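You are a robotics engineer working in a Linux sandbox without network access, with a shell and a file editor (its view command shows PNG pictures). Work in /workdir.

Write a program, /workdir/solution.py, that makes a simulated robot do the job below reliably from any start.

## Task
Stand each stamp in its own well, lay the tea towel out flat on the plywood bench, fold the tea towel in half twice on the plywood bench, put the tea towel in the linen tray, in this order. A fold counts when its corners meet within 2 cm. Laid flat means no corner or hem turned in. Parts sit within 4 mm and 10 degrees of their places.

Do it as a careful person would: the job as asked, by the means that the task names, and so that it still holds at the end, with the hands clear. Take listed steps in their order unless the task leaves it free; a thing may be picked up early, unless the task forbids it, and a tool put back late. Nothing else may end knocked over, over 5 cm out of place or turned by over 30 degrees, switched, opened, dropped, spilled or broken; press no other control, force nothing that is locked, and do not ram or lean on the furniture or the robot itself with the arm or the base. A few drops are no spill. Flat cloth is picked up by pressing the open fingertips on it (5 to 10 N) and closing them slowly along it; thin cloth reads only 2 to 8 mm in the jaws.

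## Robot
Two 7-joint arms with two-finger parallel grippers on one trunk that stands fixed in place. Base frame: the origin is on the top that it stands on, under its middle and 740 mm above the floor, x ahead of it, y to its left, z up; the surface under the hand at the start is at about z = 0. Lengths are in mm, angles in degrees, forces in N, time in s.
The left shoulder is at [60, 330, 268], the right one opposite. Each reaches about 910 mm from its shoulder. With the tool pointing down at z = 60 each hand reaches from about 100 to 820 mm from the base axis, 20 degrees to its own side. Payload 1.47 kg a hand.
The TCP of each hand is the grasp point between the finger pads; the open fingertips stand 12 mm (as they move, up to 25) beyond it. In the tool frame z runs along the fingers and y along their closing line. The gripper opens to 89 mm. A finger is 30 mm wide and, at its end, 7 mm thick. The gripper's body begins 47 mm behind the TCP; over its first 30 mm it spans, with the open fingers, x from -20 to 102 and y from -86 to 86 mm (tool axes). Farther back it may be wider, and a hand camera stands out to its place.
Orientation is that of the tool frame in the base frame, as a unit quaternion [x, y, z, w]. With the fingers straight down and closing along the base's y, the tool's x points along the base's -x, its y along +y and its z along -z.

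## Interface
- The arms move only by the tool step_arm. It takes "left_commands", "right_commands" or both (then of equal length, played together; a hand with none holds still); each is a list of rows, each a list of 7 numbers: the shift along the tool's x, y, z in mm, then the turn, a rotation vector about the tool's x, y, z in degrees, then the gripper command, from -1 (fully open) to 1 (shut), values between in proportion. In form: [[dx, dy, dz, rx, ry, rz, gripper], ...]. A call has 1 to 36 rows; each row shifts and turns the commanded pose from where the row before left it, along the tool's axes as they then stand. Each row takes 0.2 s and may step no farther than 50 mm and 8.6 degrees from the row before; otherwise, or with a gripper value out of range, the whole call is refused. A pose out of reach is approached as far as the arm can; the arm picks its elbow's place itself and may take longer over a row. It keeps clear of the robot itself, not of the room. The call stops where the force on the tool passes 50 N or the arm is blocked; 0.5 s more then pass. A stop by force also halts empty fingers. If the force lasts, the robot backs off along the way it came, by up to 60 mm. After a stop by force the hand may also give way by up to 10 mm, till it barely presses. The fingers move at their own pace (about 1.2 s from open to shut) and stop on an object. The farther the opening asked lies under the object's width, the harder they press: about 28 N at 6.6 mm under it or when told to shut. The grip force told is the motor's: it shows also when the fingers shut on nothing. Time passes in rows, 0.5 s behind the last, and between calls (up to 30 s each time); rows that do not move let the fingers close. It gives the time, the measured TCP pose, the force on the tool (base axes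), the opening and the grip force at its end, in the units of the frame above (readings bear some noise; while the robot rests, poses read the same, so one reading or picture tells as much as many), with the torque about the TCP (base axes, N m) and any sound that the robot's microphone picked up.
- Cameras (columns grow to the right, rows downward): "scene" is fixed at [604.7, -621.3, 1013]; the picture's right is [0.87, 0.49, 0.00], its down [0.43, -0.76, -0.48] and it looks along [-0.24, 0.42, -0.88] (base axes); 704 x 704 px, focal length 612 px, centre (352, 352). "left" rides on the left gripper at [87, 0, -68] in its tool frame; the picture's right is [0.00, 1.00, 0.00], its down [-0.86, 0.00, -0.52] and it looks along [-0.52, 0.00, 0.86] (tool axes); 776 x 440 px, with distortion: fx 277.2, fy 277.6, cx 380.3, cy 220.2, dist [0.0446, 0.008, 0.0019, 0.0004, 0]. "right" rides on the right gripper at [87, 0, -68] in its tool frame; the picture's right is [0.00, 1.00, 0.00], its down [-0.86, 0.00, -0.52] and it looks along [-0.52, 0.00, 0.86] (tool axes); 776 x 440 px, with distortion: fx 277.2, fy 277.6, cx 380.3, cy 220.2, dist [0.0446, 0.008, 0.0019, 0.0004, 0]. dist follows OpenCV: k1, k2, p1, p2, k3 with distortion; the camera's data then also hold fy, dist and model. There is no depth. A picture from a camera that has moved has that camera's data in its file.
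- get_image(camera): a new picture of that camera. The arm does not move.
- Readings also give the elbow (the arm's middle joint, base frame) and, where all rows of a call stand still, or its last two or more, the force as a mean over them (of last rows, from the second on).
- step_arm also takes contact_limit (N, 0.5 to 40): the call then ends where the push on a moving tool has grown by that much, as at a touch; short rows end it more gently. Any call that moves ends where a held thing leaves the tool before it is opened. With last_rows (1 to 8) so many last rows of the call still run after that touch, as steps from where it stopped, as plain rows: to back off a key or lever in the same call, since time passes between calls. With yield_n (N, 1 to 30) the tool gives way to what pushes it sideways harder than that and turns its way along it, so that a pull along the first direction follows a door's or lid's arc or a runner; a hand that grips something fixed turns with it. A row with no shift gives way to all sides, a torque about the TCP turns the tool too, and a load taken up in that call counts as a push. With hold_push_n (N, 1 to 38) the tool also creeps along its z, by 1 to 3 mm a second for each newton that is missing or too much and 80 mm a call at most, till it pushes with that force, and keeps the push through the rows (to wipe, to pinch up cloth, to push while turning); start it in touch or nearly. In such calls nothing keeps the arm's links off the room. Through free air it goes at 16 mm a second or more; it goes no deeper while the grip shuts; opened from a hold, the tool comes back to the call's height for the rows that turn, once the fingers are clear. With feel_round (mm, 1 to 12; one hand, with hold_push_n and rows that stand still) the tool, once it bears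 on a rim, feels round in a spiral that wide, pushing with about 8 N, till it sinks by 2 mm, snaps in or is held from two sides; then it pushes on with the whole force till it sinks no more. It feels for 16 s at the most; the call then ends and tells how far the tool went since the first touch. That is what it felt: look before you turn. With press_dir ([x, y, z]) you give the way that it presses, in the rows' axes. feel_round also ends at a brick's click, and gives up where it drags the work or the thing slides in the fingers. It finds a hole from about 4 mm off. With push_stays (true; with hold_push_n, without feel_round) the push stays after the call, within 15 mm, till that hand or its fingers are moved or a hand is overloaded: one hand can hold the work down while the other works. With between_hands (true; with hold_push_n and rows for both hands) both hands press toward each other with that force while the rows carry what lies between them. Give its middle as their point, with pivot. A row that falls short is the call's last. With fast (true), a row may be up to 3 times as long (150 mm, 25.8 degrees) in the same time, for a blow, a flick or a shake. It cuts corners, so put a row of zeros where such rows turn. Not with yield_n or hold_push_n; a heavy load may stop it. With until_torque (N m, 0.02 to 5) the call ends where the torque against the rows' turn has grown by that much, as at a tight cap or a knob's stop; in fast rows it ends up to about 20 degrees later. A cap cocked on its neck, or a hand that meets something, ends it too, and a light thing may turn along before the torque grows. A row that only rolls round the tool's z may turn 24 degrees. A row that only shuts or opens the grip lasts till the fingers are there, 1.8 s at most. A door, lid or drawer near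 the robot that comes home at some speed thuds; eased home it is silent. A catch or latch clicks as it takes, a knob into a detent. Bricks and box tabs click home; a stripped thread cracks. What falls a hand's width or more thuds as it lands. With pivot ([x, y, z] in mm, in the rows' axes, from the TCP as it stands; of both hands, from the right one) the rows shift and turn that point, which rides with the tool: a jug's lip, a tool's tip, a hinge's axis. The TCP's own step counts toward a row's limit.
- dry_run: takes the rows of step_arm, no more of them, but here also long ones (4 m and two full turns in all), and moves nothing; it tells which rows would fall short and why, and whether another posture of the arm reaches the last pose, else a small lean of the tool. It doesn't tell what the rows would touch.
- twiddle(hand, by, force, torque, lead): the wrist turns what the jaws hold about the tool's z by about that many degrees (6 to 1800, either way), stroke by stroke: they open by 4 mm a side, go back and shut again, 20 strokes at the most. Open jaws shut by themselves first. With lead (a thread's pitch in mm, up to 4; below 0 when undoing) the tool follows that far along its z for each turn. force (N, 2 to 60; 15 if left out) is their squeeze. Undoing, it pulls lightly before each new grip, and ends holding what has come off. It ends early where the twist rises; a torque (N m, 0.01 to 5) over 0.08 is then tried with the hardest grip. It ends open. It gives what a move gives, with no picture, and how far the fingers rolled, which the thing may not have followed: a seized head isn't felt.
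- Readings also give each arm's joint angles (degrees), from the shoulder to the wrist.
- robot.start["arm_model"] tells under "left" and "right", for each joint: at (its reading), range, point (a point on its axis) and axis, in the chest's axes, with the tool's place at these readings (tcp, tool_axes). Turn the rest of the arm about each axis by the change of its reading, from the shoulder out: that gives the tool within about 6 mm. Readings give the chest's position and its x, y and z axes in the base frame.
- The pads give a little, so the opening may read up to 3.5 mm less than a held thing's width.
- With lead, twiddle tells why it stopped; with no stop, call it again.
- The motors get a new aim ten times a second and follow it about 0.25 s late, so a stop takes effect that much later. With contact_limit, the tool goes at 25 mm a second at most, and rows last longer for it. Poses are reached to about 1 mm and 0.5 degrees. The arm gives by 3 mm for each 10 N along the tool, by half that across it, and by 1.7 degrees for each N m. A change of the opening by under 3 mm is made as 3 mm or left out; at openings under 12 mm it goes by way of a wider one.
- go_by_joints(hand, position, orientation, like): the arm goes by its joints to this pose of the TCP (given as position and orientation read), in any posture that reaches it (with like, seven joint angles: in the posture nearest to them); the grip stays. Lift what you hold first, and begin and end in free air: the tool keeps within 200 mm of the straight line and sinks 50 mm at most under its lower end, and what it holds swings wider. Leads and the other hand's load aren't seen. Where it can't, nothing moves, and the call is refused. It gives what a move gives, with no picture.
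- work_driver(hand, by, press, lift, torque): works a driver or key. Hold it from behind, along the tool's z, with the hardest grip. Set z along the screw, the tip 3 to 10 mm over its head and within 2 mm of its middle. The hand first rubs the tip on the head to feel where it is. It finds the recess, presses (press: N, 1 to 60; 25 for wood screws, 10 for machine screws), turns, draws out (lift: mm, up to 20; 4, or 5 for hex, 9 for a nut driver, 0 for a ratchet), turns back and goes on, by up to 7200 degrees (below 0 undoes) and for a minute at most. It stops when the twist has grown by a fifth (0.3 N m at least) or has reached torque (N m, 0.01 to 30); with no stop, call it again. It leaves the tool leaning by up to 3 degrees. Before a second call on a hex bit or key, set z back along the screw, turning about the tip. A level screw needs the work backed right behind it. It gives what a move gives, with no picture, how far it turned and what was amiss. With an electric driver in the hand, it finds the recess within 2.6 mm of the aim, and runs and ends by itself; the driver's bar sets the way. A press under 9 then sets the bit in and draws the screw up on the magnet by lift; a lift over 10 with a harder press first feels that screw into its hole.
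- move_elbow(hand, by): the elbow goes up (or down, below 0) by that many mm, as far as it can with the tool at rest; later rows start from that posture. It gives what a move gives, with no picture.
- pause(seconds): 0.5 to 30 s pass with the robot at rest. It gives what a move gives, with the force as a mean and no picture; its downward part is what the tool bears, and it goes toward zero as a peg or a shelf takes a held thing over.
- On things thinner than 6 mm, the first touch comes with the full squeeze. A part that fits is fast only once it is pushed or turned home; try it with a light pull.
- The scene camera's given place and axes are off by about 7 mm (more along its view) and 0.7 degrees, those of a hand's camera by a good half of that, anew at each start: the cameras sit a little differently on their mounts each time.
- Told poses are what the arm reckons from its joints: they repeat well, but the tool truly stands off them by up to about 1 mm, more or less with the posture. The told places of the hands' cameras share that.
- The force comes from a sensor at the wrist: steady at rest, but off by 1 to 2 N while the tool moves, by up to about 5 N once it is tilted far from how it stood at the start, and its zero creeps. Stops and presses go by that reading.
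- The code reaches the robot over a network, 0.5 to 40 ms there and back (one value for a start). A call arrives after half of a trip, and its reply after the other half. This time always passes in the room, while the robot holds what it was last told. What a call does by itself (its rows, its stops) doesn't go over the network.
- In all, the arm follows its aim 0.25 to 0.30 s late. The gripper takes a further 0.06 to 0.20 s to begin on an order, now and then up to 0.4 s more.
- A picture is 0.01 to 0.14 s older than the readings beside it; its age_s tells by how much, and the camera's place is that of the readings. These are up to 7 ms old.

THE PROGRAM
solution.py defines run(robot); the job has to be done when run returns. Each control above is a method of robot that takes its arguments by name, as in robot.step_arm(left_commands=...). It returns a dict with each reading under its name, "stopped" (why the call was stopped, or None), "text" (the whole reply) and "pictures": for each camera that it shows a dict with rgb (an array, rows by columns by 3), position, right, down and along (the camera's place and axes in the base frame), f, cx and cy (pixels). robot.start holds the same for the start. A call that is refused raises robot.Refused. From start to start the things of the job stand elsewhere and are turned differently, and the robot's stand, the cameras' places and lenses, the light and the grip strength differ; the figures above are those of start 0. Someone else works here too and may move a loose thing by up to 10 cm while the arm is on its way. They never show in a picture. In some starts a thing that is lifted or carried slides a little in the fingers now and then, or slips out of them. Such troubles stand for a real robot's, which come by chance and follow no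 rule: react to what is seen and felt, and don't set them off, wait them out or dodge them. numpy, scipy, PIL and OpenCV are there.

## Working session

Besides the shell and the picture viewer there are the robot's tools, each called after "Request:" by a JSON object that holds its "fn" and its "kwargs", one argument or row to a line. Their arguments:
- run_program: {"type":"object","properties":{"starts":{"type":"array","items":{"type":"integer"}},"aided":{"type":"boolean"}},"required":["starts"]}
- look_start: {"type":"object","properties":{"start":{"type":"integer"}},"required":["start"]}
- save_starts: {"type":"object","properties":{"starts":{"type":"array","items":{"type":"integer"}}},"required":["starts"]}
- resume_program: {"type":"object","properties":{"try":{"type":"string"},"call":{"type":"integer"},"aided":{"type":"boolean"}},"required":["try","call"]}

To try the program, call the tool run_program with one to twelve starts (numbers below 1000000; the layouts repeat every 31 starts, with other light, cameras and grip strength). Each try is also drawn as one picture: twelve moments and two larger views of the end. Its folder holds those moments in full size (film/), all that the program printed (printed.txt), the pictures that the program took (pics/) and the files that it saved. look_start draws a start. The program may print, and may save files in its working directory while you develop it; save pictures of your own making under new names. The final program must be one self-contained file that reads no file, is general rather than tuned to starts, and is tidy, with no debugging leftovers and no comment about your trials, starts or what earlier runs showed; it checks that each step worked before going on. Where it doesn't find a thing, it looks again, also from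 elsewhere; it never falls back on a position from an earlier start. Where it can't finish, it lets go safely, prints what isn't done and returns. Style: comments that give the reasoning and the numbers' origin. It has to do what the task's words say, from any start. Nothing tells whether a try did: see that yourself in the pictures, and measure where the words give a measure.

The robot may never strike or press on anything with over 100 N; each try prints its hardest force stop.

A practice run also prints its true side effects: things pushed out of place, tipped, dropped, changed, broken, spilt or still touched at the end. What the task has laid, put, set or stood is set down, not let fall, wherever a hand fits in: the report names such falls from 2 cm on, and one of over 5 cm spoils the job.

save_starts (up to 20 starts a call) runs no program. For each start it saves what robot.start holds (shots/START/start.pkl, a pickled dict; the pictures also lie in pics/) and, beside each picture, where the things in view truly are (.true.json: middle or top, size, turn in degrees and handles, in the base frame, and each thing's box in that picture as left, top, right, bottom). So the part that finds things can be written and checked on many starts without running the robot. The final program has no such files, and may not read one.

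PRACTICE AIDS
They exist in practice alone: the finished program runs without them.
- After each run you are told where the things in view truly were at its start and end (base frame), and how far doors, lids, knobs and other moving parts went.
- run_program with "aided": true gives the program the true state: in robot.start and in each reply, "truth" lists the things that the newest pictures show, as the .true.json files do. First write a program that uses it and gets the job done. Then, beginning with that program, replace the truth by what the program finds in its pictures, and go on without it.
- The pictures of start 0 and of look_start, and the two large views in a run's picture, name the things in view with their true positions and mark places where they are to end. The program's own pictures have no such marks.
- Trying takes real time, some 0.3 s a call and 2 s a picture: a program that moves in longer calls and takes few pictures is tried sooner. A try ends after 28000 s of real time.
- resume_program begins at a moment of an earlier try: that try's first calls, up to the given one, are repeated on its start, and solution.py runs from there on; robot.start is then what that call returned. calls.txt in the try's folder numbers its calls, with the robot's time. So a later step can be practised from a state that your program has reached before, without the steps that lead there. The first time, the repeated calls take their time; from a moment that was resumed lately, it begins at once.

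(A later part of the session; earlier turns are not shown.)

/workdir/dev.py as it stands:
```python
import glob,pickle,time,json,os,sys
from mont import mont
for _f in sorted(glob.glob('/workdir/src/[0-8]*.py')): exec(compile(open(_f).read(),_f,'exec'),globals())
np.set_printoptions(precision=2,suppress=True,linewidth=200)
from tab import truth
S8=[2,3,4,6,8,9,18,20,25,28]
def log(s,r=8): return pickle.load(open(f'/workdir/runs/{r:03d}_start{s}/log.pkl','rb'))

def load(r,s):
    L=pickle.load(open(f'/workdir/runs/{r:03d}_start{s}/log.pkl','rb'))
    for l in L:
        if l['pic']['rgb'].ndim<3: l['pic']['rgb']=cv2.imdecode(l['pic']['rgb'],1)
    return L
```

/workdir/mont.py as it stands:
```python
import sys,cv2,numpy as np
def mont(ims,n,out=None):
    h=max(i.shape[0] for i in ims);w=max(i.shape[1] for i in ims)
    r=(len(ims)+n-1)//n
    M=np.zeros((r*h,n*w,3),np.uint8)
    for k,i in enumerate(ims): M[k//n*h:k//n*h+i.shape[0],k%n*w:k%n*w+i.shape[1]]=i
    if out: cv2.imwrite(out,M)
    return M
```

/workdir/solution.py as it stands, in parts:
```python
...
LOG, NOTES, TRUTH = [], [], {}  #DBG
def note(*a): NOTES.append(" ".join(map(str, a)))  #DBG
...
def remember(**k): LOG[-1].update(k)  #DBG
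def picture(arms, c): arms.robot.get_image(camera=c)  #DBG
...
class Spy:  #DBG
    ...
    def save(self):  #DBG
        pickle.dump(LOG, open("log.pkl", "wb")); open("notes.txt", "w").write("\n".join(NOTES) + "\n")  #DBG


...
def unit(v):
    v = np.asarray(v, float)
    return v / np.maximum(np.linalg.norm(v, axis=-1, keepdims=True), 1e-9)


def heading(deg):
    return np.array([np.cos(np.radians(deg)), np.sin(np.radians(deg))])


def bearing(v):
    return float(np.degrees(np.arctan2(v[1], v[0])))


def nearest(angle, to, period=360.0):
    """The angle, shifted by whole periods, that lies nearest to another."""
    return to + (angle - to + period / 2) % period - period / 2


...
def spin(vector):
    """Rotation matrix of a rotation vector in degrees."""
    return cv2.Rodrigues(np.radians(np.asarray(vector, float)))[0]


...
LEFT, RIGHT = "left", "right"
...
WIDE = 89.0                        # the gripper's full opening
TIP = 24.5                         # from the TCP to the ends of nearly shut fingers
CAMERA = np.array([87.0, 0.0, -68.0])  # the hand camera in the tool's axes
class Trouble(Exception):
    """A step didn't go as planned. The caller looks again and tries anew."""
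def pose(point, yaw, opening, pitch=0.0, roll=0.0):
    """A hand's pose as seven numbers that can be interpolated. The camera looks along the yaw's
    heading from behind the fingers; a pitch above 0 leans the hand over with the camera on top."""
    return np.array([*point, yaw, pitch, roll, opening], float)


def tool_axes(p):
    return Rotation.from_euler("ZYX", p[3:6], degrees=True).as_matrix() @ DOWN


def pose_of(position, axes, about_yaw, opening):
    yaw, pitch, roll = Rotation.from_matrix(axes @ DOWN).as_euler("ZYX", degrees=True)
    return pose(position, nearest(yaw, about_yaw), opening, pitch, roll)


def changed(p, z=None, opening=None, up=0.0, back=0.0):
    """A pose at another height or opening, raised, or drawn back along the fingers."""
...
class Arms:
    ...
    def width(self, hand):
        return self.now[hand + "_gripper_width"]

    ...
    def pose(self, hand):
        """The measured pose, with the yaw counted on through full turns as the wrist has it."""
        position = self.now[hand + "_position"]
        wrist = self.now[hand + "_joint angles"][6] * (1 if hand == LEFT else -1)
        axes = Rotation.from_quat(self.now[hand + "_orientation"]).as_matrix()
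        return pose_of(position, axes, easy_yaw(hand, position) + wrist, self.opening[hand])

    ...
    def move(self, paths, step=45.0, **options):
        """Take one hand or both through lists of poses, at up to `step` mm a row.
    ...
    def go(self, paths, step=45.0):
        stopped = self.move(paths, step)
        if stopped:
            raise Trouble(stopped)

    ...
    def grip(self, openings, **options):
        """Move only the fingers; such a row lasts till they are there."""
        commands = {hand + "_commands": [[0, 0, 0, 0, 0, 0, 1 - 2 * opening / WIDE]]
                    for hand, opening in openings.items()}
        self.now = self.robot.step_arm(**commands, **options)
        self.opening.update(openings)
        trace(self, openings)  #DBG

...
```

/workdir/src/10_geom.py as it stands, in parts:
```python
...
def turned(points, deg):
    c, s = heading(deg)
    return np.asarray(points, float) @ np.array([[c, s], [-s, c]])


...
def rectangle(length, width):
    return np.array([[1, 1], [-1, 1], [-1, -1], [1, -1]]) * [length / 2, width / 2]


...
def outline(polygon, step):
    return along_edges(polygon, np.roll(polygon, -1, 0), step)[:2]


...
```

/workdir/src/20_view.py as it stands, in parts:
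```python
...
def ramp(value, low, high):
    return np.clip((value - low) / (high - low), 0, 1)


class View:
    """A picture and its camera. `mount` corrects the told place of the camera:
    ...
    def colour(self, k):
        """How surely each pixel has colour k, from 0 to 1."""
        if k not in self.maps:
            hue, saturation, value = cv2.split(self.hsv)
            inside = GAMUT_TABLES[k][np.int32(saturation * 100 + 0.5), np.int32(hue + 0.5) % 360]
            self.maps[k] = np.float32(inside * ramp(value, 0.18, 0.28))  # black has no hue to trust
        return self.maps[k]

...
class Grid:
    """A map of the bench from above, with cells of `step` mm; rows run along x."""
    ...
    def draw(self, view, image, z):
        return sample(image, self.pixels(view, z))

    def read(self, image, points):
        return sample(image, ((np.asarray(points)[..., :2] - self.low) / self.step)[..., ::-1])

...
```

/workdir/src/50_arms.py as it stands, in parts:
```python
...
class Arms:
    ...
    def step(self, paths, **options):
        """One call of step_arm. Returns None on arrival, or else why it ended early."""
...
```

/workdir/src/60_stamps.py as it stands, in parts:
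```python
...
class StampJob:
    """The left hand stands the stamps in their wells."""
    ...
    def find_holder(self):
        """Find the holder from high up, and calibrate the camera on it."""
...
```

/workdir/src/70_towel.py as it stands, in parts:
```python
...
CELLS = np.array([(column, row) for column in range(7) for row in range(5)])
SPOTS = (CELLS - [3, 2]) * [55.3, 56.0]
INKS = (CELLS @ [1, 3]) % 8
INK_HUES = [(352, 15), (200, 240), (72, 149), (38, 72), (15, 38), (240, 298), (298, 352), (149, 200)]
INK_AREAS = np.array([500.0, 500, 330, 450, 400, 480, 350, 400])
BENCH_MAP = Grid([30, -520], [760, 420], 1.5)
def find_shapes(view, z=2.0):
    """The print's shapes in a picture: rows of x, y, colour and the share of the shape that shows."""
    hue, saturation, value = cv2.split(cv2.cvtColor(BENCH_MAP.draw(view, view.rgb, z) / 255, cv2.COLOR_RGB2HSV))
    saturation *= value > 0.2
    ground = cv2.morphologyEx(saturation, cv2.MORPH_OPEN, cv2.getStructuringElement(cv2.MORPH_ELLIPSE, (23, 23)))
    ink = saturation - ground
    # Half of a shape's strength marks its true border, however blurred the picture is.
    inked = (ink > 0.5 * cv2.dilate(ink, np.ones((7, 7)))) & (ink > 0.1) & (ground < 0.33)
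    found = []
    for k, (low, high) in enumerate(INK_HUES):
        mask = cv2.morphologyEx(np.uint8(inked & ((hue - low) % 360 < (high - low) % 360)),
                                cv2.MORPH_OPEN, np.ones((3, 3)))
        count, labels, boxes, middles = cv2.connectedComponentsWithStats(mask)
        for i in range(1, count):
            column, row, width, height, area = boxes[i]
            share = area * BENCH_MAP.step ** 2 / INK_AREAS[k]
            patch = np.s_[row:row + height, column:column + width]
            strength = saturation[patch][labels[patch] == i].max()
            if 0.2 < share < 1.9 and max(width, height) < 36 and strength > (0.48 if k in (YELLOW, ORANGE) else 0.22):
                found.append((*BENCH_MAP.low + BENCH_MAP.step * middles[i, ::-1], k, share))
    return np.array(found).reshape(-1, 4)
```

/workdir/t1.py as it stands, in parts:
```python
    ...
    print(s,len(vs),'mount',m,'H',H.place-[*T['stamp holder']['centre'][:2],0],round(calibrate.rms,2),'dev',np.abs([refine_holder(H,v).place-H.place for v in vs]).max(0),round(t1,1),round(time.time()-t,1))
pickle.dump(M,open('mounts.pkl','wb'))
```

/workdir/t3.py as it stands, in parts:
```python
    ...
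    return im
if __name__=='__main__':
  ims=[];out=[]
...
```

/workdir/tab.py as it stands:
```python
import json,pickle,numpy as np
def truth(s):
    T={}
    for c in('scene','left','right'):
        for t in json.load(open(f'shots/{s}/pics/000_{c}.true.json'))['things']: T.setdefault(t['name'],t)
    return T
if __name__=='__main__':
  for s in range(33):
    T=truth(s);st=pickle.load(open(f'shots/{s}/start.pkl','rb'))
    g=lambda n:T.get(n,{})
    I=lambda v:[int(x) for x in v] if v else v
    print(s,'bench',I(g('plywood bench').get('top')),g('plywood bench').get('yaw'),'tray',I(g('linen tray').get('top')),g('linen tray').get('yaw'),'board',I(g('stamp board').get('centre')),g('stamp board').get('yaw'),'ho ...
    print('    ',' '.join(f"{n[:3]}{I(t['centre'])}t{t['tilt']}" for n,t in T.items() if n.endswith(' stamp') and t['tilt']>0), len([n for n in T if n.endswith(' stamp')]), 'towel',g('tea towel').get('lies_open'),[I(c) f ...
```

View /workdir/v/a.jpg

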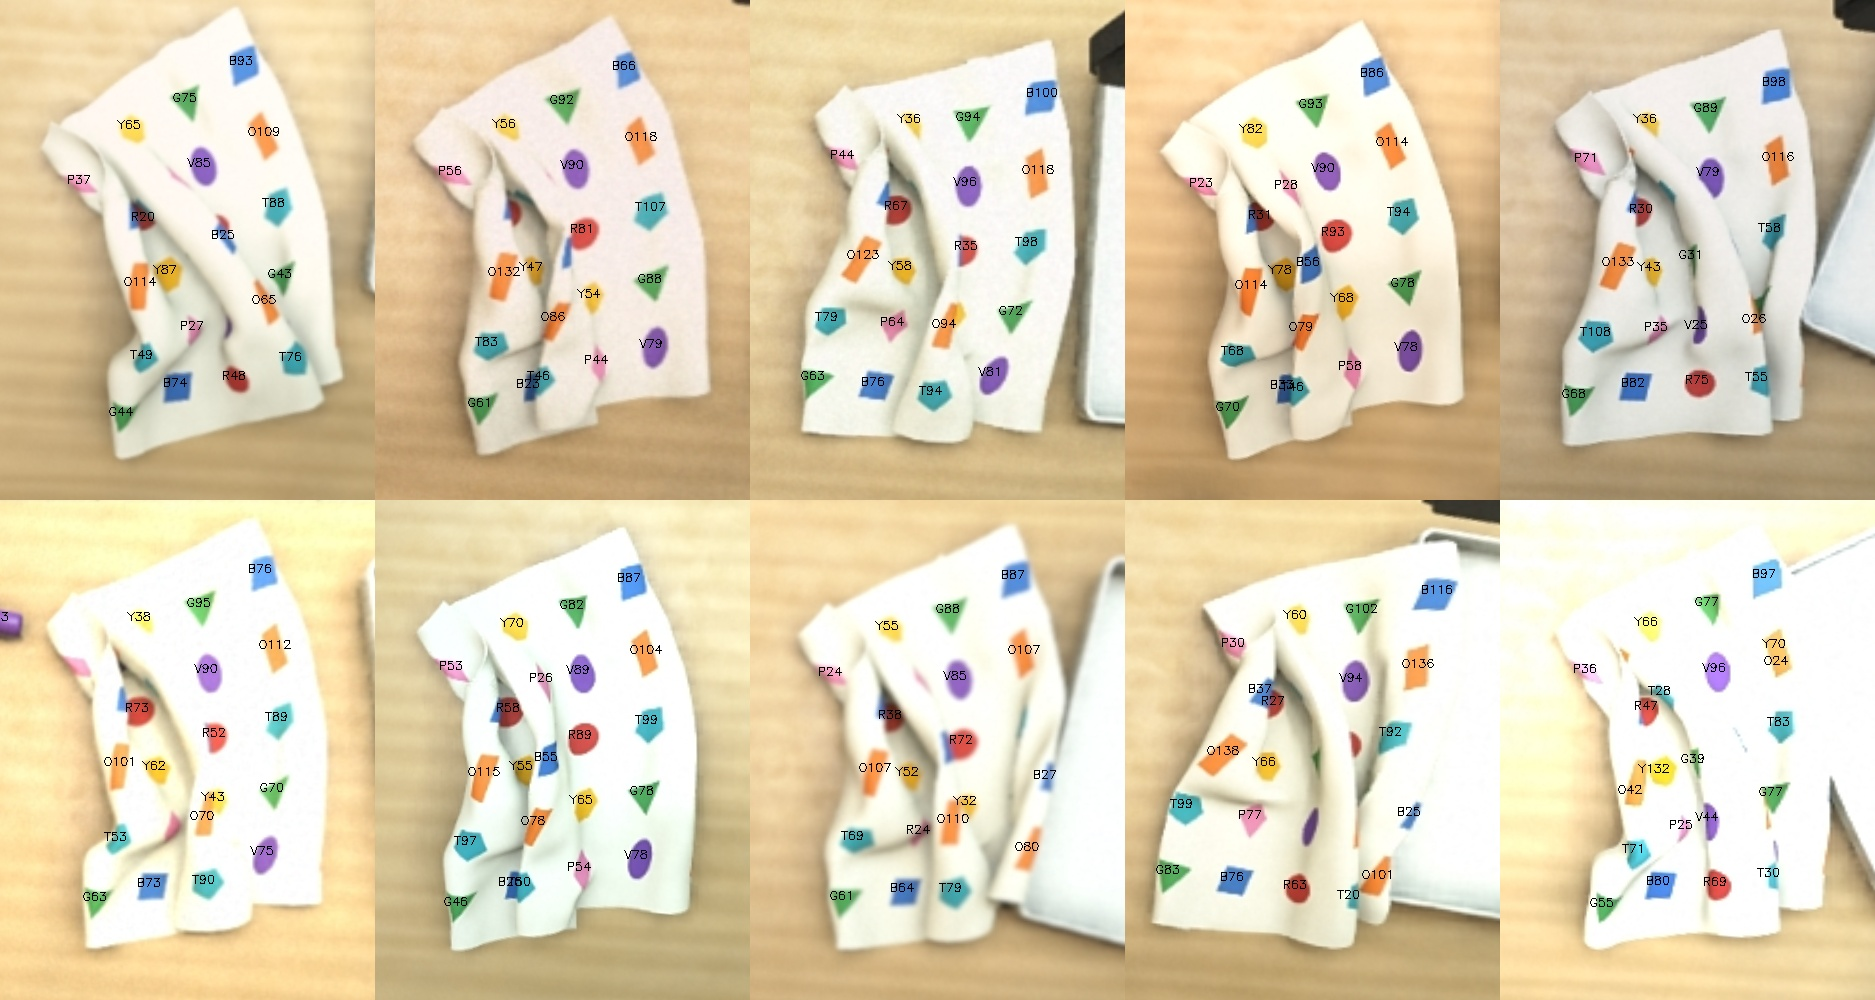

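```bash
cd /workdir && cat > t6.py <<'E'
from dev import *
for s in range(31):
    T=truth(s);b=T['stamp board']['centre'];tr=T.get('linen tray');tw=np.array(T['tea towel']['own_corners'])[:,:2]
    if not tr: print(s,'no tray');continue
    c=np.array(tr['top'][:2]);P=c+turned(rectangle(*tr['size'][:2]),tr['yaw'])
    E=outline(P,3)[0];m=(E[:,0]<b[0]+190)
    print(s,'b',int(b[0]),int(b[1]),T['stamp board']['yaw'],'tray',c.astype(int),tr['yaw'],'top y',int(E[m,1].max()),'at x',int(E[m][E[m,1].argmax(),0]),'yc',int(E[m,1].max()+149),int(b[1]-125-149),'near x',int(b[0]+185-416),'| towel',tw[0].astype(int),tw[2].astype(int))
E
python3 t6.py; python3 - <<'E'
import pickle
st=pickle.load(open('/workdir/shots/0/start.pkl','rb'))
for j in st['arm_model']['right']['joints'] if 'joints' in st['arm_model']['right'] else [st['arm_model']['right']]: print(j)
print({k:v for k,v in st['arm_model']['right'].items() if k!='joints'})
E
```

```text
0 b 406 305 90.0 tray [ 386 -426] 111.0 top y -282 at x 475 yc -133 31 near x 175 | towel [573 -75] [273 -16]
1 b 456 355 90.0 tray [ 459 -359] 115.0 top y -209 at x 538 yc -60 81 near x 225 | towel [527  66] [224  19]
2 b 406 305 90.0 tray [ 420 -326] 81.0 top y -204 at x 302 yc -55 31 near x 175 | towel [482 -33] [177 -36]
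3 b 406 205 90.0 tray [ 370 -462] 81.0 top y -340 at x 252 yc -191 -69 near x 175 | towel [ 515 -147] [ 210 -130]
4 b 456 255 90.0 tray [ 439 -366] 86.0 top y -254 at x 310 yc -105 -19 near x 225 | towel [ 590 -165] [296 -74]
5 b 406 305 90.0 tray [ 386 -414] 78.0 top y -286 at x 274 yc -137 31 near x 175 | towel [562 -60] [260 -38]
{'at': [37.37, -10.68, 1.91, 117.72, 0.38, 72.98, -140.82], 'range': [[-175.0, 175.0], [-116.0, 118.0], [-175.0, 175.0], [-3.0, 181.0], [-175.0, 175.0], [-95.0, 178.0], [-175.0, 175.0]], 'point': [[60.0, -330.0, 0.0], [60.0, -330.0, 0.0], [16.8, -363.0, 288.0], [56.7, -330.3, 297.7], [328.0, -108.9, 271.4], [328.0, -108.9, 271.4], [386.9, -60.9, 174.3]], 'axis': [[0.0, 0.0, 1.0], [-0.607, 0.7947, 0.0], [-0.1473, -0.1125, 0.9827], [-0.6327, 0.7744, -0.0062], [0.7416, 0.6035, -0.2931], [-0.6312, 0.7756, 0.0001], [-0.0004, -0.0002, -1.0]], 'slides': [False, False, False, False, False, False, False], 'tcp': [386.9, -61.0, 24.6], 'tool_axes': [[-1.0, 0.0007, 0.0004], [0.0007, 1.0, -0.0002], [-0.0004, -0.0002, -1.0]]}
{'at': [37.37, -10.68, 1.91, 117.72, 0.38, 72.98, -140.82], 'range': [[-175.0, 175.0], [-116.0, 118.0], [-175.0, 175.0], [-3.0, 181.0], [-175.0, 175.0], [-95.0, 178.0], [-175.0, 175.0]], 'point': [[60.0, -330.0, 0.0], [60.0, -330.0, 0.0], [16.8, -363.0, 288.0], [56.7, -330.3, 297.7], [328.0, -108.9, 271.4], [328.0, -108.9, 271.4], [386.9, -60.9, 174.3]], 'axis': [[0.0, 0.0, 1.0], [-0.607, 0.7947, 0.0], [-0.1473, -0.1125, 0.9827], [-0.6327, 0.7744, -0.0062], [0.7416, 0.6035, -0.2931], [-0.6312, 0.7756, 0.0001], [-0.0004, -0.0002, -1.0]], 'slides': [False, False, False, False, False, False, False], 'tcp': [386.9, -61.0, 24.6], 'tool_axes': [[-1.0, 0.0007, 0.0004], [0.0007, 1.0, -0.0002], [-0.0004, -0.0002, -1.0]]}Traceback (most recent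 call last):
  File "/workdir/t6.py", line 5, in <module>
    c=np.array(tr['top'][:2]);P=c+turned(rectangle(*tr['size'][:2]),tr['yaw'])
               ~~^^^^^^^
KeyError: 'top'
```

```bash
cd /workdir && sed -i "s/tr\['top'\]\[:2\]/(tr.get('top') or tr['centre'])[:2]/" t6.py && python3 t6.py | tail -25; python3 -c "
from tab import truth
print(truth(0)['linen tray']);print(truth(6)['linen tray']);print(truth(0)['plywood bench'])"
```

```text
6 b 356 255 90.0 tray [ 335 -369] 84.0 top y -247 at x 206 yc -98 -19 near x 125 | towel [412 -77] [111 -61]
7 b 456 205 90.0 tray [ 483 -491] 95.0 top y -377 at x 609 yc -228 -69 near x 225 | towel [ 527 -160] [ 223 -107]
8 b 456 255 90.0 tray [ 418 -377] 67.0 top y -230 at x 333 yc -81 -19 near x 225 | towel [ 541 -156] [234 -76]
9 b 456 255 90.0 tray [ 469 -347] 98.0 top y -227 at x 588 yc -78 -19 near x 225 | towel [609 -83] [303 -40]
10 b 406 205 90.0 tray [ 375 -453] 113.0 top y -306 at x 459 yc -157 -69 near x 175 | towel [ 537 -178] [ 235 -157]
11 b 456 255 90.0 tray [ 411 -422] 102.0 top y -294 at x 522 yc -145 -19 near x 225 | towel [ 526 -124] [228 -66]
12 b 356 255 90.0 tray [ 301 -426] 117.0 top y -273 at x 375 yc -124 -19 near x 125 | towel [ 445 -161] [154 -77]
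13 b 456 255 90.0 tray [ 428 -390] 104.0 top y -258 at x 534 yc -109 -19 near x 225 | towel [620 -90] [314 -79]
14 b 456 305 90.0 tray [ 456 -316] 94.0 top y -204 at x 584 yc -55 31 near x 225 | towel [536 -31] [229   9]
15 b 456 255 90.0 tray [ 441 -463] 106.0 top y -327 at x 543 yc -178 -19 near x 225 | towel [ 611 -100] [314 -38]
16 b 456 255 90.0 tray [ 458 -445] 104.0 top y -313 at x 564 yc -164 -19 near x 225 | towel [552 -70] [230 -67]
17 b 456 205 90.0 tray [ 437 -484] 89.0 top y -379 at x 303 yc -230 -69 near x 225 | towel [ 545 -127] [ 242 -115]
18 b 356 355 90.0 tray [ 315 -377] 101.0 top y -251 at x 428 yc -102 81 near x 125 | towel [455  -4] [155  42]
19 b 406 305 90.0 tray [ 395 -401] 112.0 top y -255 at x 482 yc -106 31 near x 175 | towel [523 -79] [221 -62]
20 b 456 255 90.0 tray [ 418 -323] 75.0 top y -189 at x 313 yc -40 -19 near x 225 | towel [ 595 -131] [286 -81]
21 b 456 255 90.0 tray [ 416 -408] 78.0 top y -280 at x 304 yc -131 -19 near x 225 | towel [528 -70] [216 -72]
22 b 456 355 90.0 tray [ 410 -373] 80.0 top y -249 at x 294 yc -100 81 near x 225 | towel [529 -21] [228  20]
23 b 406 205 90.0 tray [ 358 -465] 92.0 top y -358 at x 489 yc -209 -69 near x 175 | towel [ 497 -185] [189 -92]
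24 b 456 255 90.0 tray [ 419 -474] 121.0 top y -316 at x 482 yc -167 -19 near x 225 | towel [ 595 -112] [292 -73]
25 b 406 205 90.0 tray [ 397 -365] 81.0 top y -243 at x 279 yc -94 -69 near x 175 | towel [ 531 -247] [ 242 -110]
26 b 406 305 90.0 tray [ 357 -434] 97.0 top y -316 at x 479 yc -167 31 near x 175 | towel [528 -85] [226 -45]
27 b 456 355 90.0 tray [ 445 -329] 66.0 top y -180 at x 362 yc -31 81 near x 225 | towel [551  20] [252  16]
28 b 406 255 90.0 tray [ 372 -340] 115.0 top y -190 at x 451 yc -41 -19 near x 175 | towel [ 493 -148] [181 -93]
29 b 406 305 90.0 tray [ 408 -337] 113.0 top y -190 at x 492 yc -41 31 near x 175 | towel [473 -28] [173 -28]
30 b 456 305 90.0 tray [ 447 -416] 101.0 top y -290 at x 560 yc -141 31 near x 225 | towel [541 -60] [239 -47]
{'name': 'linen tray', 'top': [386.0, -426.0, 4.0], 'size': [204.0, 274.0], 'yaw': 111.0}
{'name': 'linen tray', 'centre': [335.0, -369.0, 13.0], 'size': [215.0, 285.0, 25.0], 'yaw': 84.0, 'tilt': 0, 'foot_top_z': [0.0, 25.0], 'box': [77, 274, 272, 415]}
{'name': 'plywood bench', 'top': [186.0, -40.0, 0.0], 'size': [1290.0, 830.0], 'yaw': 90.0}
```

```bash
cd /workdir && python3 - <<'E'
s=open('src/70_towel.py').read()
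s=s.replace("    saturation *= value > 0.2\n","    saturation *= value > 0.2\n    hue -= 6 * ramp(value, 0.96, 1.0) * (hue > 25) * (hue < 72)  # glare turns orange toward yellow\n")
s=s.replace("[500.0, 500, 330, 450, 400, 480, 350, 400]","[450.0, 450, 300, 400, 450, 440, 280, 390]")
s+='''

def readings_of(shapes):
    """All pairs of a shape's number and a cell that has its colour."""
    return np.nonzero(shapes[:, 2, None] == INKS)


def label_shapes(shapes):
    """Which shape lies in each cell of the print (-1: none), however the towel is crumpled.
    Cloth doesn't stretch, which rules readings out, and where it lies smooth, neighbours keep
    their spacing, which speaks for one. A beam search takes the shapes one by one."""
    shape, cell = readings_of(shapes)
    places, shares = shapes[shape, :2], np.minimum(shapes[shape, 3] + 0.2, 1)
    apart = np.linalg.norm(places[:, None] - places, axis=-1)
    along = np.linalg.norm(SPOTS[cell][:, None] - SPOTS[cell], axis=-1)
    smooth = np.exp(-((apart - along) / 9) ** 2)
    gain = np.outer(shares, shares) * ((along < 60) * (0.3 + 0.7 * smooth) + (along // 20 == 3) * 0.5 * smooth)
    gain -= np.maximum(apart - 1.06 * along - 10, 0) / 8
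    gain[along == 0] = -99
    gaps = np.linalg.norm(shapes[:, None, :2] - shapes[:, :2], axis=-1)
    order = [int(((gaps < 90) @ np.minimum(shapes[:, 3], 1)).argmax())]
    while len(order) < len(shapes):
        gap = gaps[order].min(0) / np.minimum(shapes[:, 3], 0.8)
        gap[order] = np.inf
        order.append(int(gap.argmin()))
    scores, chosen = np.zeros(1), np.zeros((1, len(shape)))
    for i in order:
        options = np.flatnonzero(shape == i)
        scores = np.column_stack([scores[:, None] + chosen @ gain[:, options] - 0.15, scores])
        beam, option = np.unravel_index(np.argsort(-scores, axis=None)[:1500], scores.shape)
        scores, chosen = scores[beam, option], chosen[beam]
        taken = option < len(options)
        chosen[taken, options[option[taken]]] = 1
    labels = np.full(len(CELLS), -1)
    labels[cell[chosen[0] > 0]] = shape[chosen[0] > 0]
    return labels


class Sheet:
    """Where a smooth part of the towel lies; `face` is -1 where its other side is up."""

    def __init__(self, middle, yaw, face):
        self.middle, self.yaw, self.face = np.array(middle, float), yaw, face

    def point(self, own):
        return self.middle + turned(np.multiply(own, [1, self.face]), self.yaw)

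    def own(self, points):
        return turned(points - self.middle, -self.yaw) * [1, self.face]


def sheet_through(own, places, face, weights=None):
    """The sheet that best brings points in the towel's own axes to these places."""
    weights = np.ones(len(own)) if weights is None else weights
    a, b = np.multiply(own, [1, face]) @ [1, 1j], np.asarray(places) @ [1, 1j]
    a0, b0 = np.average(a, weights=weights), np.average(b, weights=weights)
    yaw = np.degrees(np.angle((weights * (b - b0) * np.conj(a - a0)).sum()))
    return Sheet([b0.real, b0.imag] - turned([a0.real, a0.imag], yaw), yaw, face)


def misses(sheet, shapes):
    """For each cell, the distance from where it should lie to the nearest shape of its colour,
    and that shape's number."""
    gaps = np.linalg.norm(sheet.point(SPOTS)[:, None] - shapes[:, :2], axis=-1)
    gaps[INKS[:, None] != shapes[:, 2]] = 999
    return gaps.min(1), gaps.argmin(1)


def find_sheet(shapes, cells, faces=(1, -1)):
    """The sheet on which most of these cells (a mask) show; None if fewer than four do."""
    shape, cell = readings_of(shapes)
    whole = cells[cell] & (shapes[shape, 3] > 0.6)
    places, own = shapes[shape[whole], :2], SPOTS[cell[whole]]
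    apart, along = (np.linalg.norm(p[:, None] - p, axis=-1) for p in (places, own))
    pairs = np.argwhere(np.triu((np.abs(apart - along) < 7) & (along > 50) & (along < 90)))
    sheets = [sheet_through(own[pair], places[pair], face) for pair in pairs for face in faces]
    sheet = max(sheets, key=lambda s: ramp(misses(s, shapes)[0][cells], 18, 4).sum(), default=None)
    for reach in (18, 12, 12):
        if sheet is None:
            break
        gaps, numbers = misses(sheet, shapes)
        near = cells & (gaps < reach) & (shapes[numbers, 3] > 0.6)
        sheet = sheet_through(SPOTS[near], shapes[numbers[near], :2], sheet.face) if near.sum() > 3 else None
    return sheet
'''
open('src/70_towel.py','w').write(s)
E
cat > t6.py <<'E'
from dev import *
M=pickle.load(open('mounts.pkl','rb'))
def top(v,pic,c,half=(230,190),step=.9,F=None,lab=None,marks=()):
    g=Grid(c-half,c+half,step)
    im=np.ascontiguousarray(g.draw(v,np.asarray(pic['rgb']),2)[...,::-1][::-1,::-1])
    def px(p): q=(np.array(p[:2])-g.low)/g.step;return (int(im.shape[1]-1-q[1]),int(im.shape[0]-1-q[0]))
    if lab is not None:
        for cell,i in zip(CELLS,lab):
            if i>=0: q=px(F[i]);cv2.putText(im,"%d%d"%tuple(cell),(q[0]-8,q[1]+4),0,.4,(0,0,0))
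    for p in marks: cv2.drawMarker(im,px(p),(0,0,255),cv2.MARKER_CROSS,8)
    return im
if __name__=='__main__':
  ims=[]
  for s in S8:
    l=[l for l in log(s) if l['tag']=='towel'][0];v=View(l['pic'],M[s][0])
    t=truth(s)['tea towel'];c=np.mean(t['own_corners'],0)[:2]
    F=find_shapes(v);t0=time.time();lab=label_shapes(F);t1=time.time();find_sheet(F,np.ones(35,bool))
    print(s,len(F),(lab>=0).sum(),round(t1-t0,2),round(time.time()-t1,2))
    ims.append(top(v,l['pic'],c-[0,20],np.array([200,150]),.9,F,lab))
  mont(ims,5,'v/a.jpg')
E
python3 t6.py
```

```text
2 22 18 0.01 0.01
3 28 18 0.02 0.03
4 26 17 0.01 0.02
6 23 21 0.01 0.04
8 22 18 0.01 0.01
9 20 18 0.01 0.01
18 22 21 0.02 0.06
20 23 18 0.01 0.01
25 28 18 0.02 0.02
28 27 19 0.02 0.02
```

View /workdir/v/a.jpg

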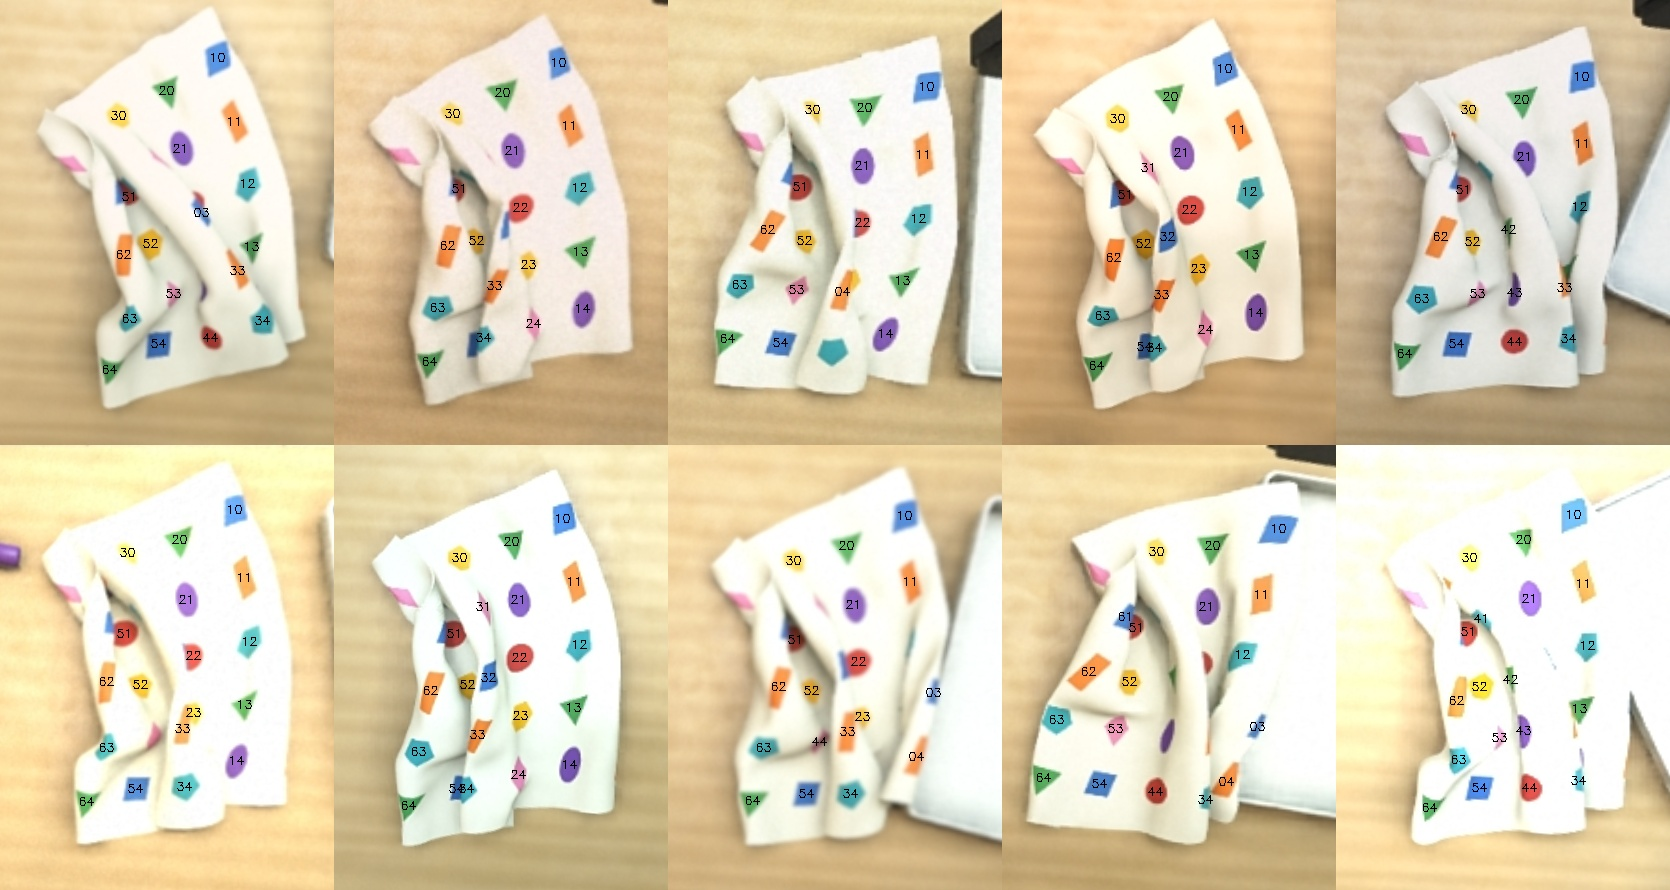

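```bash
cd /workdir && mkdir -p x2 && python3 - <<'E'
import pickle
T={}
for s in range(31):
    st=pickle.load(open(f'/workdir/shots/{s}/start.pkl','rb'));T[s]=[round(v) for v in st['left_position']+st['right_position']]
open('x2/ident.py','w').write("\nIDENT=%r\ndef ident(robot): return min(IDENT,key=lambda s:np.abs(np.array(IDENT[s])-(list(robot.start['left_position'])+list(robot.start['right_position']))).sum())\n"%T)
E
cat > x2/cloth.py <<'E'

SIDE={LEFT:1,RIGHT:-1}
PARK=pose([340,-430,400],-180,WIDE)
def tw(tag):
    t=TRUTH.get('tea towel');note('  TRUTH',tag,t and (t['lies_open'],t['top_z'],np.int32(t['own_corners']).tolist()));remember(tag=tag)
    return t
class Cloth:
    def __init__(s,arms,sj):
        s.arms,s.sj=arms,sj;s.b=sj.board[0];s.yc=min(s.b[1]-125-149-12,0);s.far=s.b[0]+183
    def snap(s,tag,*cams):
        for c in cams: picture(s.arms,c);t=tw(tag)
    def look(s,tag,at=None,h=350):
        a=s.arms;at=np.array([s.far-208,s.yc] if at is None else at)
        aim=pose([0,0,h],-90,WIDE,16);aim[:2]=at+[0,20]-(tool_axes(aim)@CAMERA)[:2]
        l,r=a.pose(LEFT),a.pose(RIGHT)
        a.go({LEFT:[changed(l,z=max(l[2],150)),changed(l,z=max(l[2],150))],RIGHT:[changed(r,z=max(r[2],150)),PARK]})
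        a.go({LEFT:[aim]})
        v=a.look(LEFT);t=tw(tag);remember(mount=a.mount[LEFT],top=at);s.F=find_shapes(v);s.lab=label_shapes(s.F)
        if t:
            c=np.array(t['own_corners'])[:,:2];D=lambda i,j:int(np.linalg.norm(c[i]-c[j]))
            print(tag,t['lies_open'],int(t['top_z']),[D(0,1),D(3,2),D(0,3),D(1,2)],end=' | ')
        return v
    def at(s,c,r):
        i=s.lab[c*5+r];return None if i<0 else s.F[i,:2]
    def pinch(s,G,f=7):
        a=s.arms
        a.go({h:[changed(a.pose(h),z=max(a.pose(h)[2],170)),changed(g,z=170),changed(g,z=TIP+14)] for h,g in G.items()})
        a.move({h:[changed(g,z=TIP+2)] for h,g in G.items()},6.0,contact_limit=6)
        a.step({h:[a.pose(h)]*3 for h in G},hold_push_n=f)
        a.grip({h:0.0 for h in G},hold_push_n=f)
        return all(a.width(h)>1 for h in G)
    def release(s,hands,w,dx=0):
        a=s.arms
        a.grip({h:w for h in hands})
        s.snap('open',hands[0])
        a.go({h:[changed(a.pose(h),up=30)+np.r_[dx,0,0,0,0,0,0],changed(a.pose(h),z=150)+np.r_[dx,0,0,0,0,0,0]] for h in hands},15.0)
    def spread(s,P,Y,way,w,H,stretch,end,drag):
        a=s.arms;u=P[LEFT]-P[RIGHT];turn=nearest(90-bearing(u),0);d=np.linalg.norm(u);m=(P[LEFT]+P[RIGHT])/2
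        if not s.pinch({h:pose([*P[h],0],Y[h],w) for h in P}): raise Trouble('empty %s'%[a.width(h) for h in P])
        s.snap('pinched',LEFT,RIGHT)
        x0=end-way*(H+drag);x0=min(x0,560);top=H+TIP+10;yc=s.yc+s.off
        def both(c,z,f,d): return {h:pose([*(np.array(c)+SIDE[h]*d/2*heading(bearing(u)+turn*f)),z],Y[h]+turn*f,0) for h in P}
        def run(L,step=30.0,**k): return a.move({h:[p[h] for p in L] for h in P},step,**k)
        hang=np.array([x0,yc])
        e=run([both(m,70,0,d),both(m+(hang-m)*.15,top*.55,.15,d),both(m+(hang-m)*.5,top*.9,.5,d),both(hang,top,1,d)])
        if e: raise Trouble(e)
        if stretch:
            run([both(hang,top,1,stretch)],5.0,contact_limit=4);d=a.pose(LEFT)[1]-a.pose(RIGHT)[1]-6
        s.snap('hang','scene')
        x1=x0+way*70
        e=run([both([x1,yc],top-45,1,d),both([end-way*25,yc],TIP+22,1,d),both([end,yc],TIP+6,1,d)],20.0)
        if e: raise Trouble(e)
        s.snap('laid',LEFT)
        s.release(list(P),w+10)
    def corner(s,c,r,inset):
        cells=(np.abs(CELLS[:,0]-c)<=1)&(np.abs(CELLS[:,1]-r)<=1)&(s.lab>=0)
        if cells.sum()<3: raise Trouble('corner %d%d not seen'%(c,r))
        own,pl=SPOTS[cells],s.F[s.lab[cells],:2]
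        sh=min((sheet_through(own,pl,f) for f in(1,-1)),key=lambda t:np.abs(t.point(own)-pl).sum())
        return sh.point(np.sign([c-3,r-2])*(TOWEL/2-inset))
    def fold(s,P,Y,Q,w,lean,peak,zend):
        a=s.arms
        if not s.pinch({h:pose([*P[h],0],Y[h],w) for h in P}): raise Trouble('empty %s'%[a.width(h) for h in P])
        s.snap('pinched',*P)
        def L(h,f,z):
            way=unit(Q[h]-P[h]);axes=spin(np.cross([0,0,1],[*way,0])*lean*ramp(f,.2,.9))@tool_axes(pose([0,0,0],Y[h],0))
            return pose_of(np.array([*(P[h]+(Q[h]-P[h])*f),z])-TIP*axes[:,2],axes,Y[h],0)
        r=np.linalg.norm(Q[list(P)[0]]-P[list(P)[0]])/2
        arc=lambda degs:{h:[L(h,(1-np.cos(np.radians(t)))/2,zend*t/180+peak*r*np.sin(np.radians(t))) for t in degs] for h in P}
        a.go(arc(range(15,106,15)),20.0);s.snap('mid',list(P)[0])
        a.go(arc(range(120,181,15)),15.0);s.snap('over',*P)
        s.release(list(P),w+10)
def tail(c,w,inset,lean,single):
    a=c.arms
    sh=find_sheet(c.F,np.ones(35,bool));g=misses(sh,c.F)[0];note('flat',np.sort(g)[-5:],sh.middle,sh.yaw,sh.face)
    if (g>25).sum()>2: raise Trouble('not flat')
    su=-np.sign(heading(sh.yaw)[0]);sv=np.sign((sh.point([0,1])-sh.middle)[1])
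    own={h:np.array([su,sv*SIDE[h]])*(TOWEL/2-[inset,25]) for h in SIDE}
    P={h:sh.point(own[h]) for h in SIDE};Q={h:sh.point(own[h]*[-1,1]+[su*(w/2+w/2),0]) for h in SIDE}
    y=nearest(sh.yaw+90,-90,180)
    c.fold(P,{LEFT:y,RIGHT:y},Q,w,0,.8,10);c.look('F1')
    top=find_sheet(c.F,CELLS[:,0]*su>=3*su,(-sh.face,))
    sv=np.sign((top.point([0,1])-top.middle)[1])
    def o(u,side): return top.point([su*u,sv*side])
    y=nearest(top.yaw,-180,180)
    if single:
        P={RIGHT:o(104,149-inset)};Q={RIGHT:o(104,-149+inset+w)};Y={RIGHT:y}
        a.go({LEFT:[pose([330,330,300],-180,WIDE)]})
    else:
        P={RIGHT:o(183,149-inset),LEFT:o(25,149-inset)};Q={RIGHT:o(183,-149+inset+w),LEFT:o(25,-149+inset+w)};Y={RIGHT:y,LEFT:y+180}
        P,Q={LEFT:P[RIGHT],RIGHT:P[LEFT]},{LEFT:Q[RIGHT],RIGHT:Q[LEFT]};Y={LEFT:y,RIGHT:y+180}
        a.go({LEFT:[pose([*P[LEFT],250],y,w)]})
    c.fold(P,Y,Q,w,lean,.8,14);c.look('F2')
    t=TRUTH['linen tray'];tr=np.array((t.get('top') or t['centre'])[:2]);ty=nearest(t['yaw']+90,0,180)
    p=o(208-inset-3,-75);y=nearest(top.yaw+90,-90,180)
    a.go({LEFT:[pose([330,330,300],-180,WIDE)]})
    if not c.pinch({RIGHT:pose([*p,0],y,w)}): raise Trouble('empty')
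    c.snap('pinched',RIGHT)
    e=heading(ty);R=lambda q,z,yy:pose([*q,z],yy,0)
    a.go({RIGHT:[R(p,60,y),R(p-[110,0],200,y),R(p-[150,0],260,y),R(tr-e*95,260,ty-90),R(tr-e*95,215,ty-90)]},25.0);c.snap('hang','scene')
    a.go({RIGHT:[R(tr-e*45,180,ty-90),R(tr+e*60,60,ty-90),R(tr+e*(104-inset-w/2),TIP+16,ty-90)]},15.0)
    c.release([RIGHT],w+10);c.look('T',[400,-250])
E
cat > x2/e1.py <<'E'

VAR={3:(2,40,25,0,1),6:(2,30,20,0,1),9:(2,40,25,30,0),18:(2,50,30,0,0),2:(1,40,25,30,1),4:(1,30,20,30,1),8:(1,40,15,0,1),25:(1,40,35,0,1)}
def job(robot):
    v,w,inset,lean,single=VAR[ident(robot)]
    a=Arms(robot);a.go({LEFT:[pose([400,280,300],-180,WIDE)],RIGHT:[PARK]})
    sj=StampJob(a);sj.find_holder();c=Cloth(a,sj)
    try:
        c.look('S',[400,-80])
        if v==1:
            p=c.at(6,4);q=c.at(6,2);u=unit(q-p);P={RIGHT:p-u*15,LEFT:q+u*25};b=bearing(u)
            Y={LEFT:nearest(b+180,-180),RIGHT:nearest(b+90,-270)};c.off=-50;H=385;st=200
        else:
            p=c.at(1,4);q=c.at(1,0);u=unit(q-p);P={RIGHT:p-u*15,LEFT:q+u*15};b=bearing(u)
            Y={LEFT:nearest(b+180,-180),RIGHT:nearest(b+180,-180)};c.off=0;H=320;st=280
        a.go({LEFT:[pose([*P[LEFT],250],Y[LEFT],45)]})
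        c.spread(P,Y,-1,45,H,st,c.far-H-30,40);c.look('C1')
        col=0 if v==1 else 6;c.off=0
        for i in range(2):
            Ps=sorted([c.corner(col,r,[inset,25]) for r in(0,4)],key=lambda p:p[1]);P={RIGHT:Ps[0],LEFT:Ps[1]};y=nearest(bearing(Ps[1]-Ps[0])+180,-90)
            a.go({LEFT:[pose([*P[LEFT],250],y,45)]})
            H=416-inset-w/2
            c.spread(P,{LEFT:y,RIGHT:y},1,w,H,0,c.far-inset-w/2,20);c.look('C2')
            if TRUTH['tea towel']['lies_open']>.95: break
        tail(c,w,inset,lean,single)
    except Trouble as t: print('TROUBLE',t);c.snap('trouble','scene',LEFT)
def run(robot):
    robot=Spy(robot)
    try: job(robot)
    finally: robot.save()
E
cat > bx.sh <<'E'
#!/bin/sh
cd /workdir; cat src/[0-7]*.py x2/ident.py x2/cloth.py x2/$1.py > solution.py; python3 -m py_compile solution.py
E
chmod +x bx.sh; ./bx.sh e1
```

```text
(no output)
```

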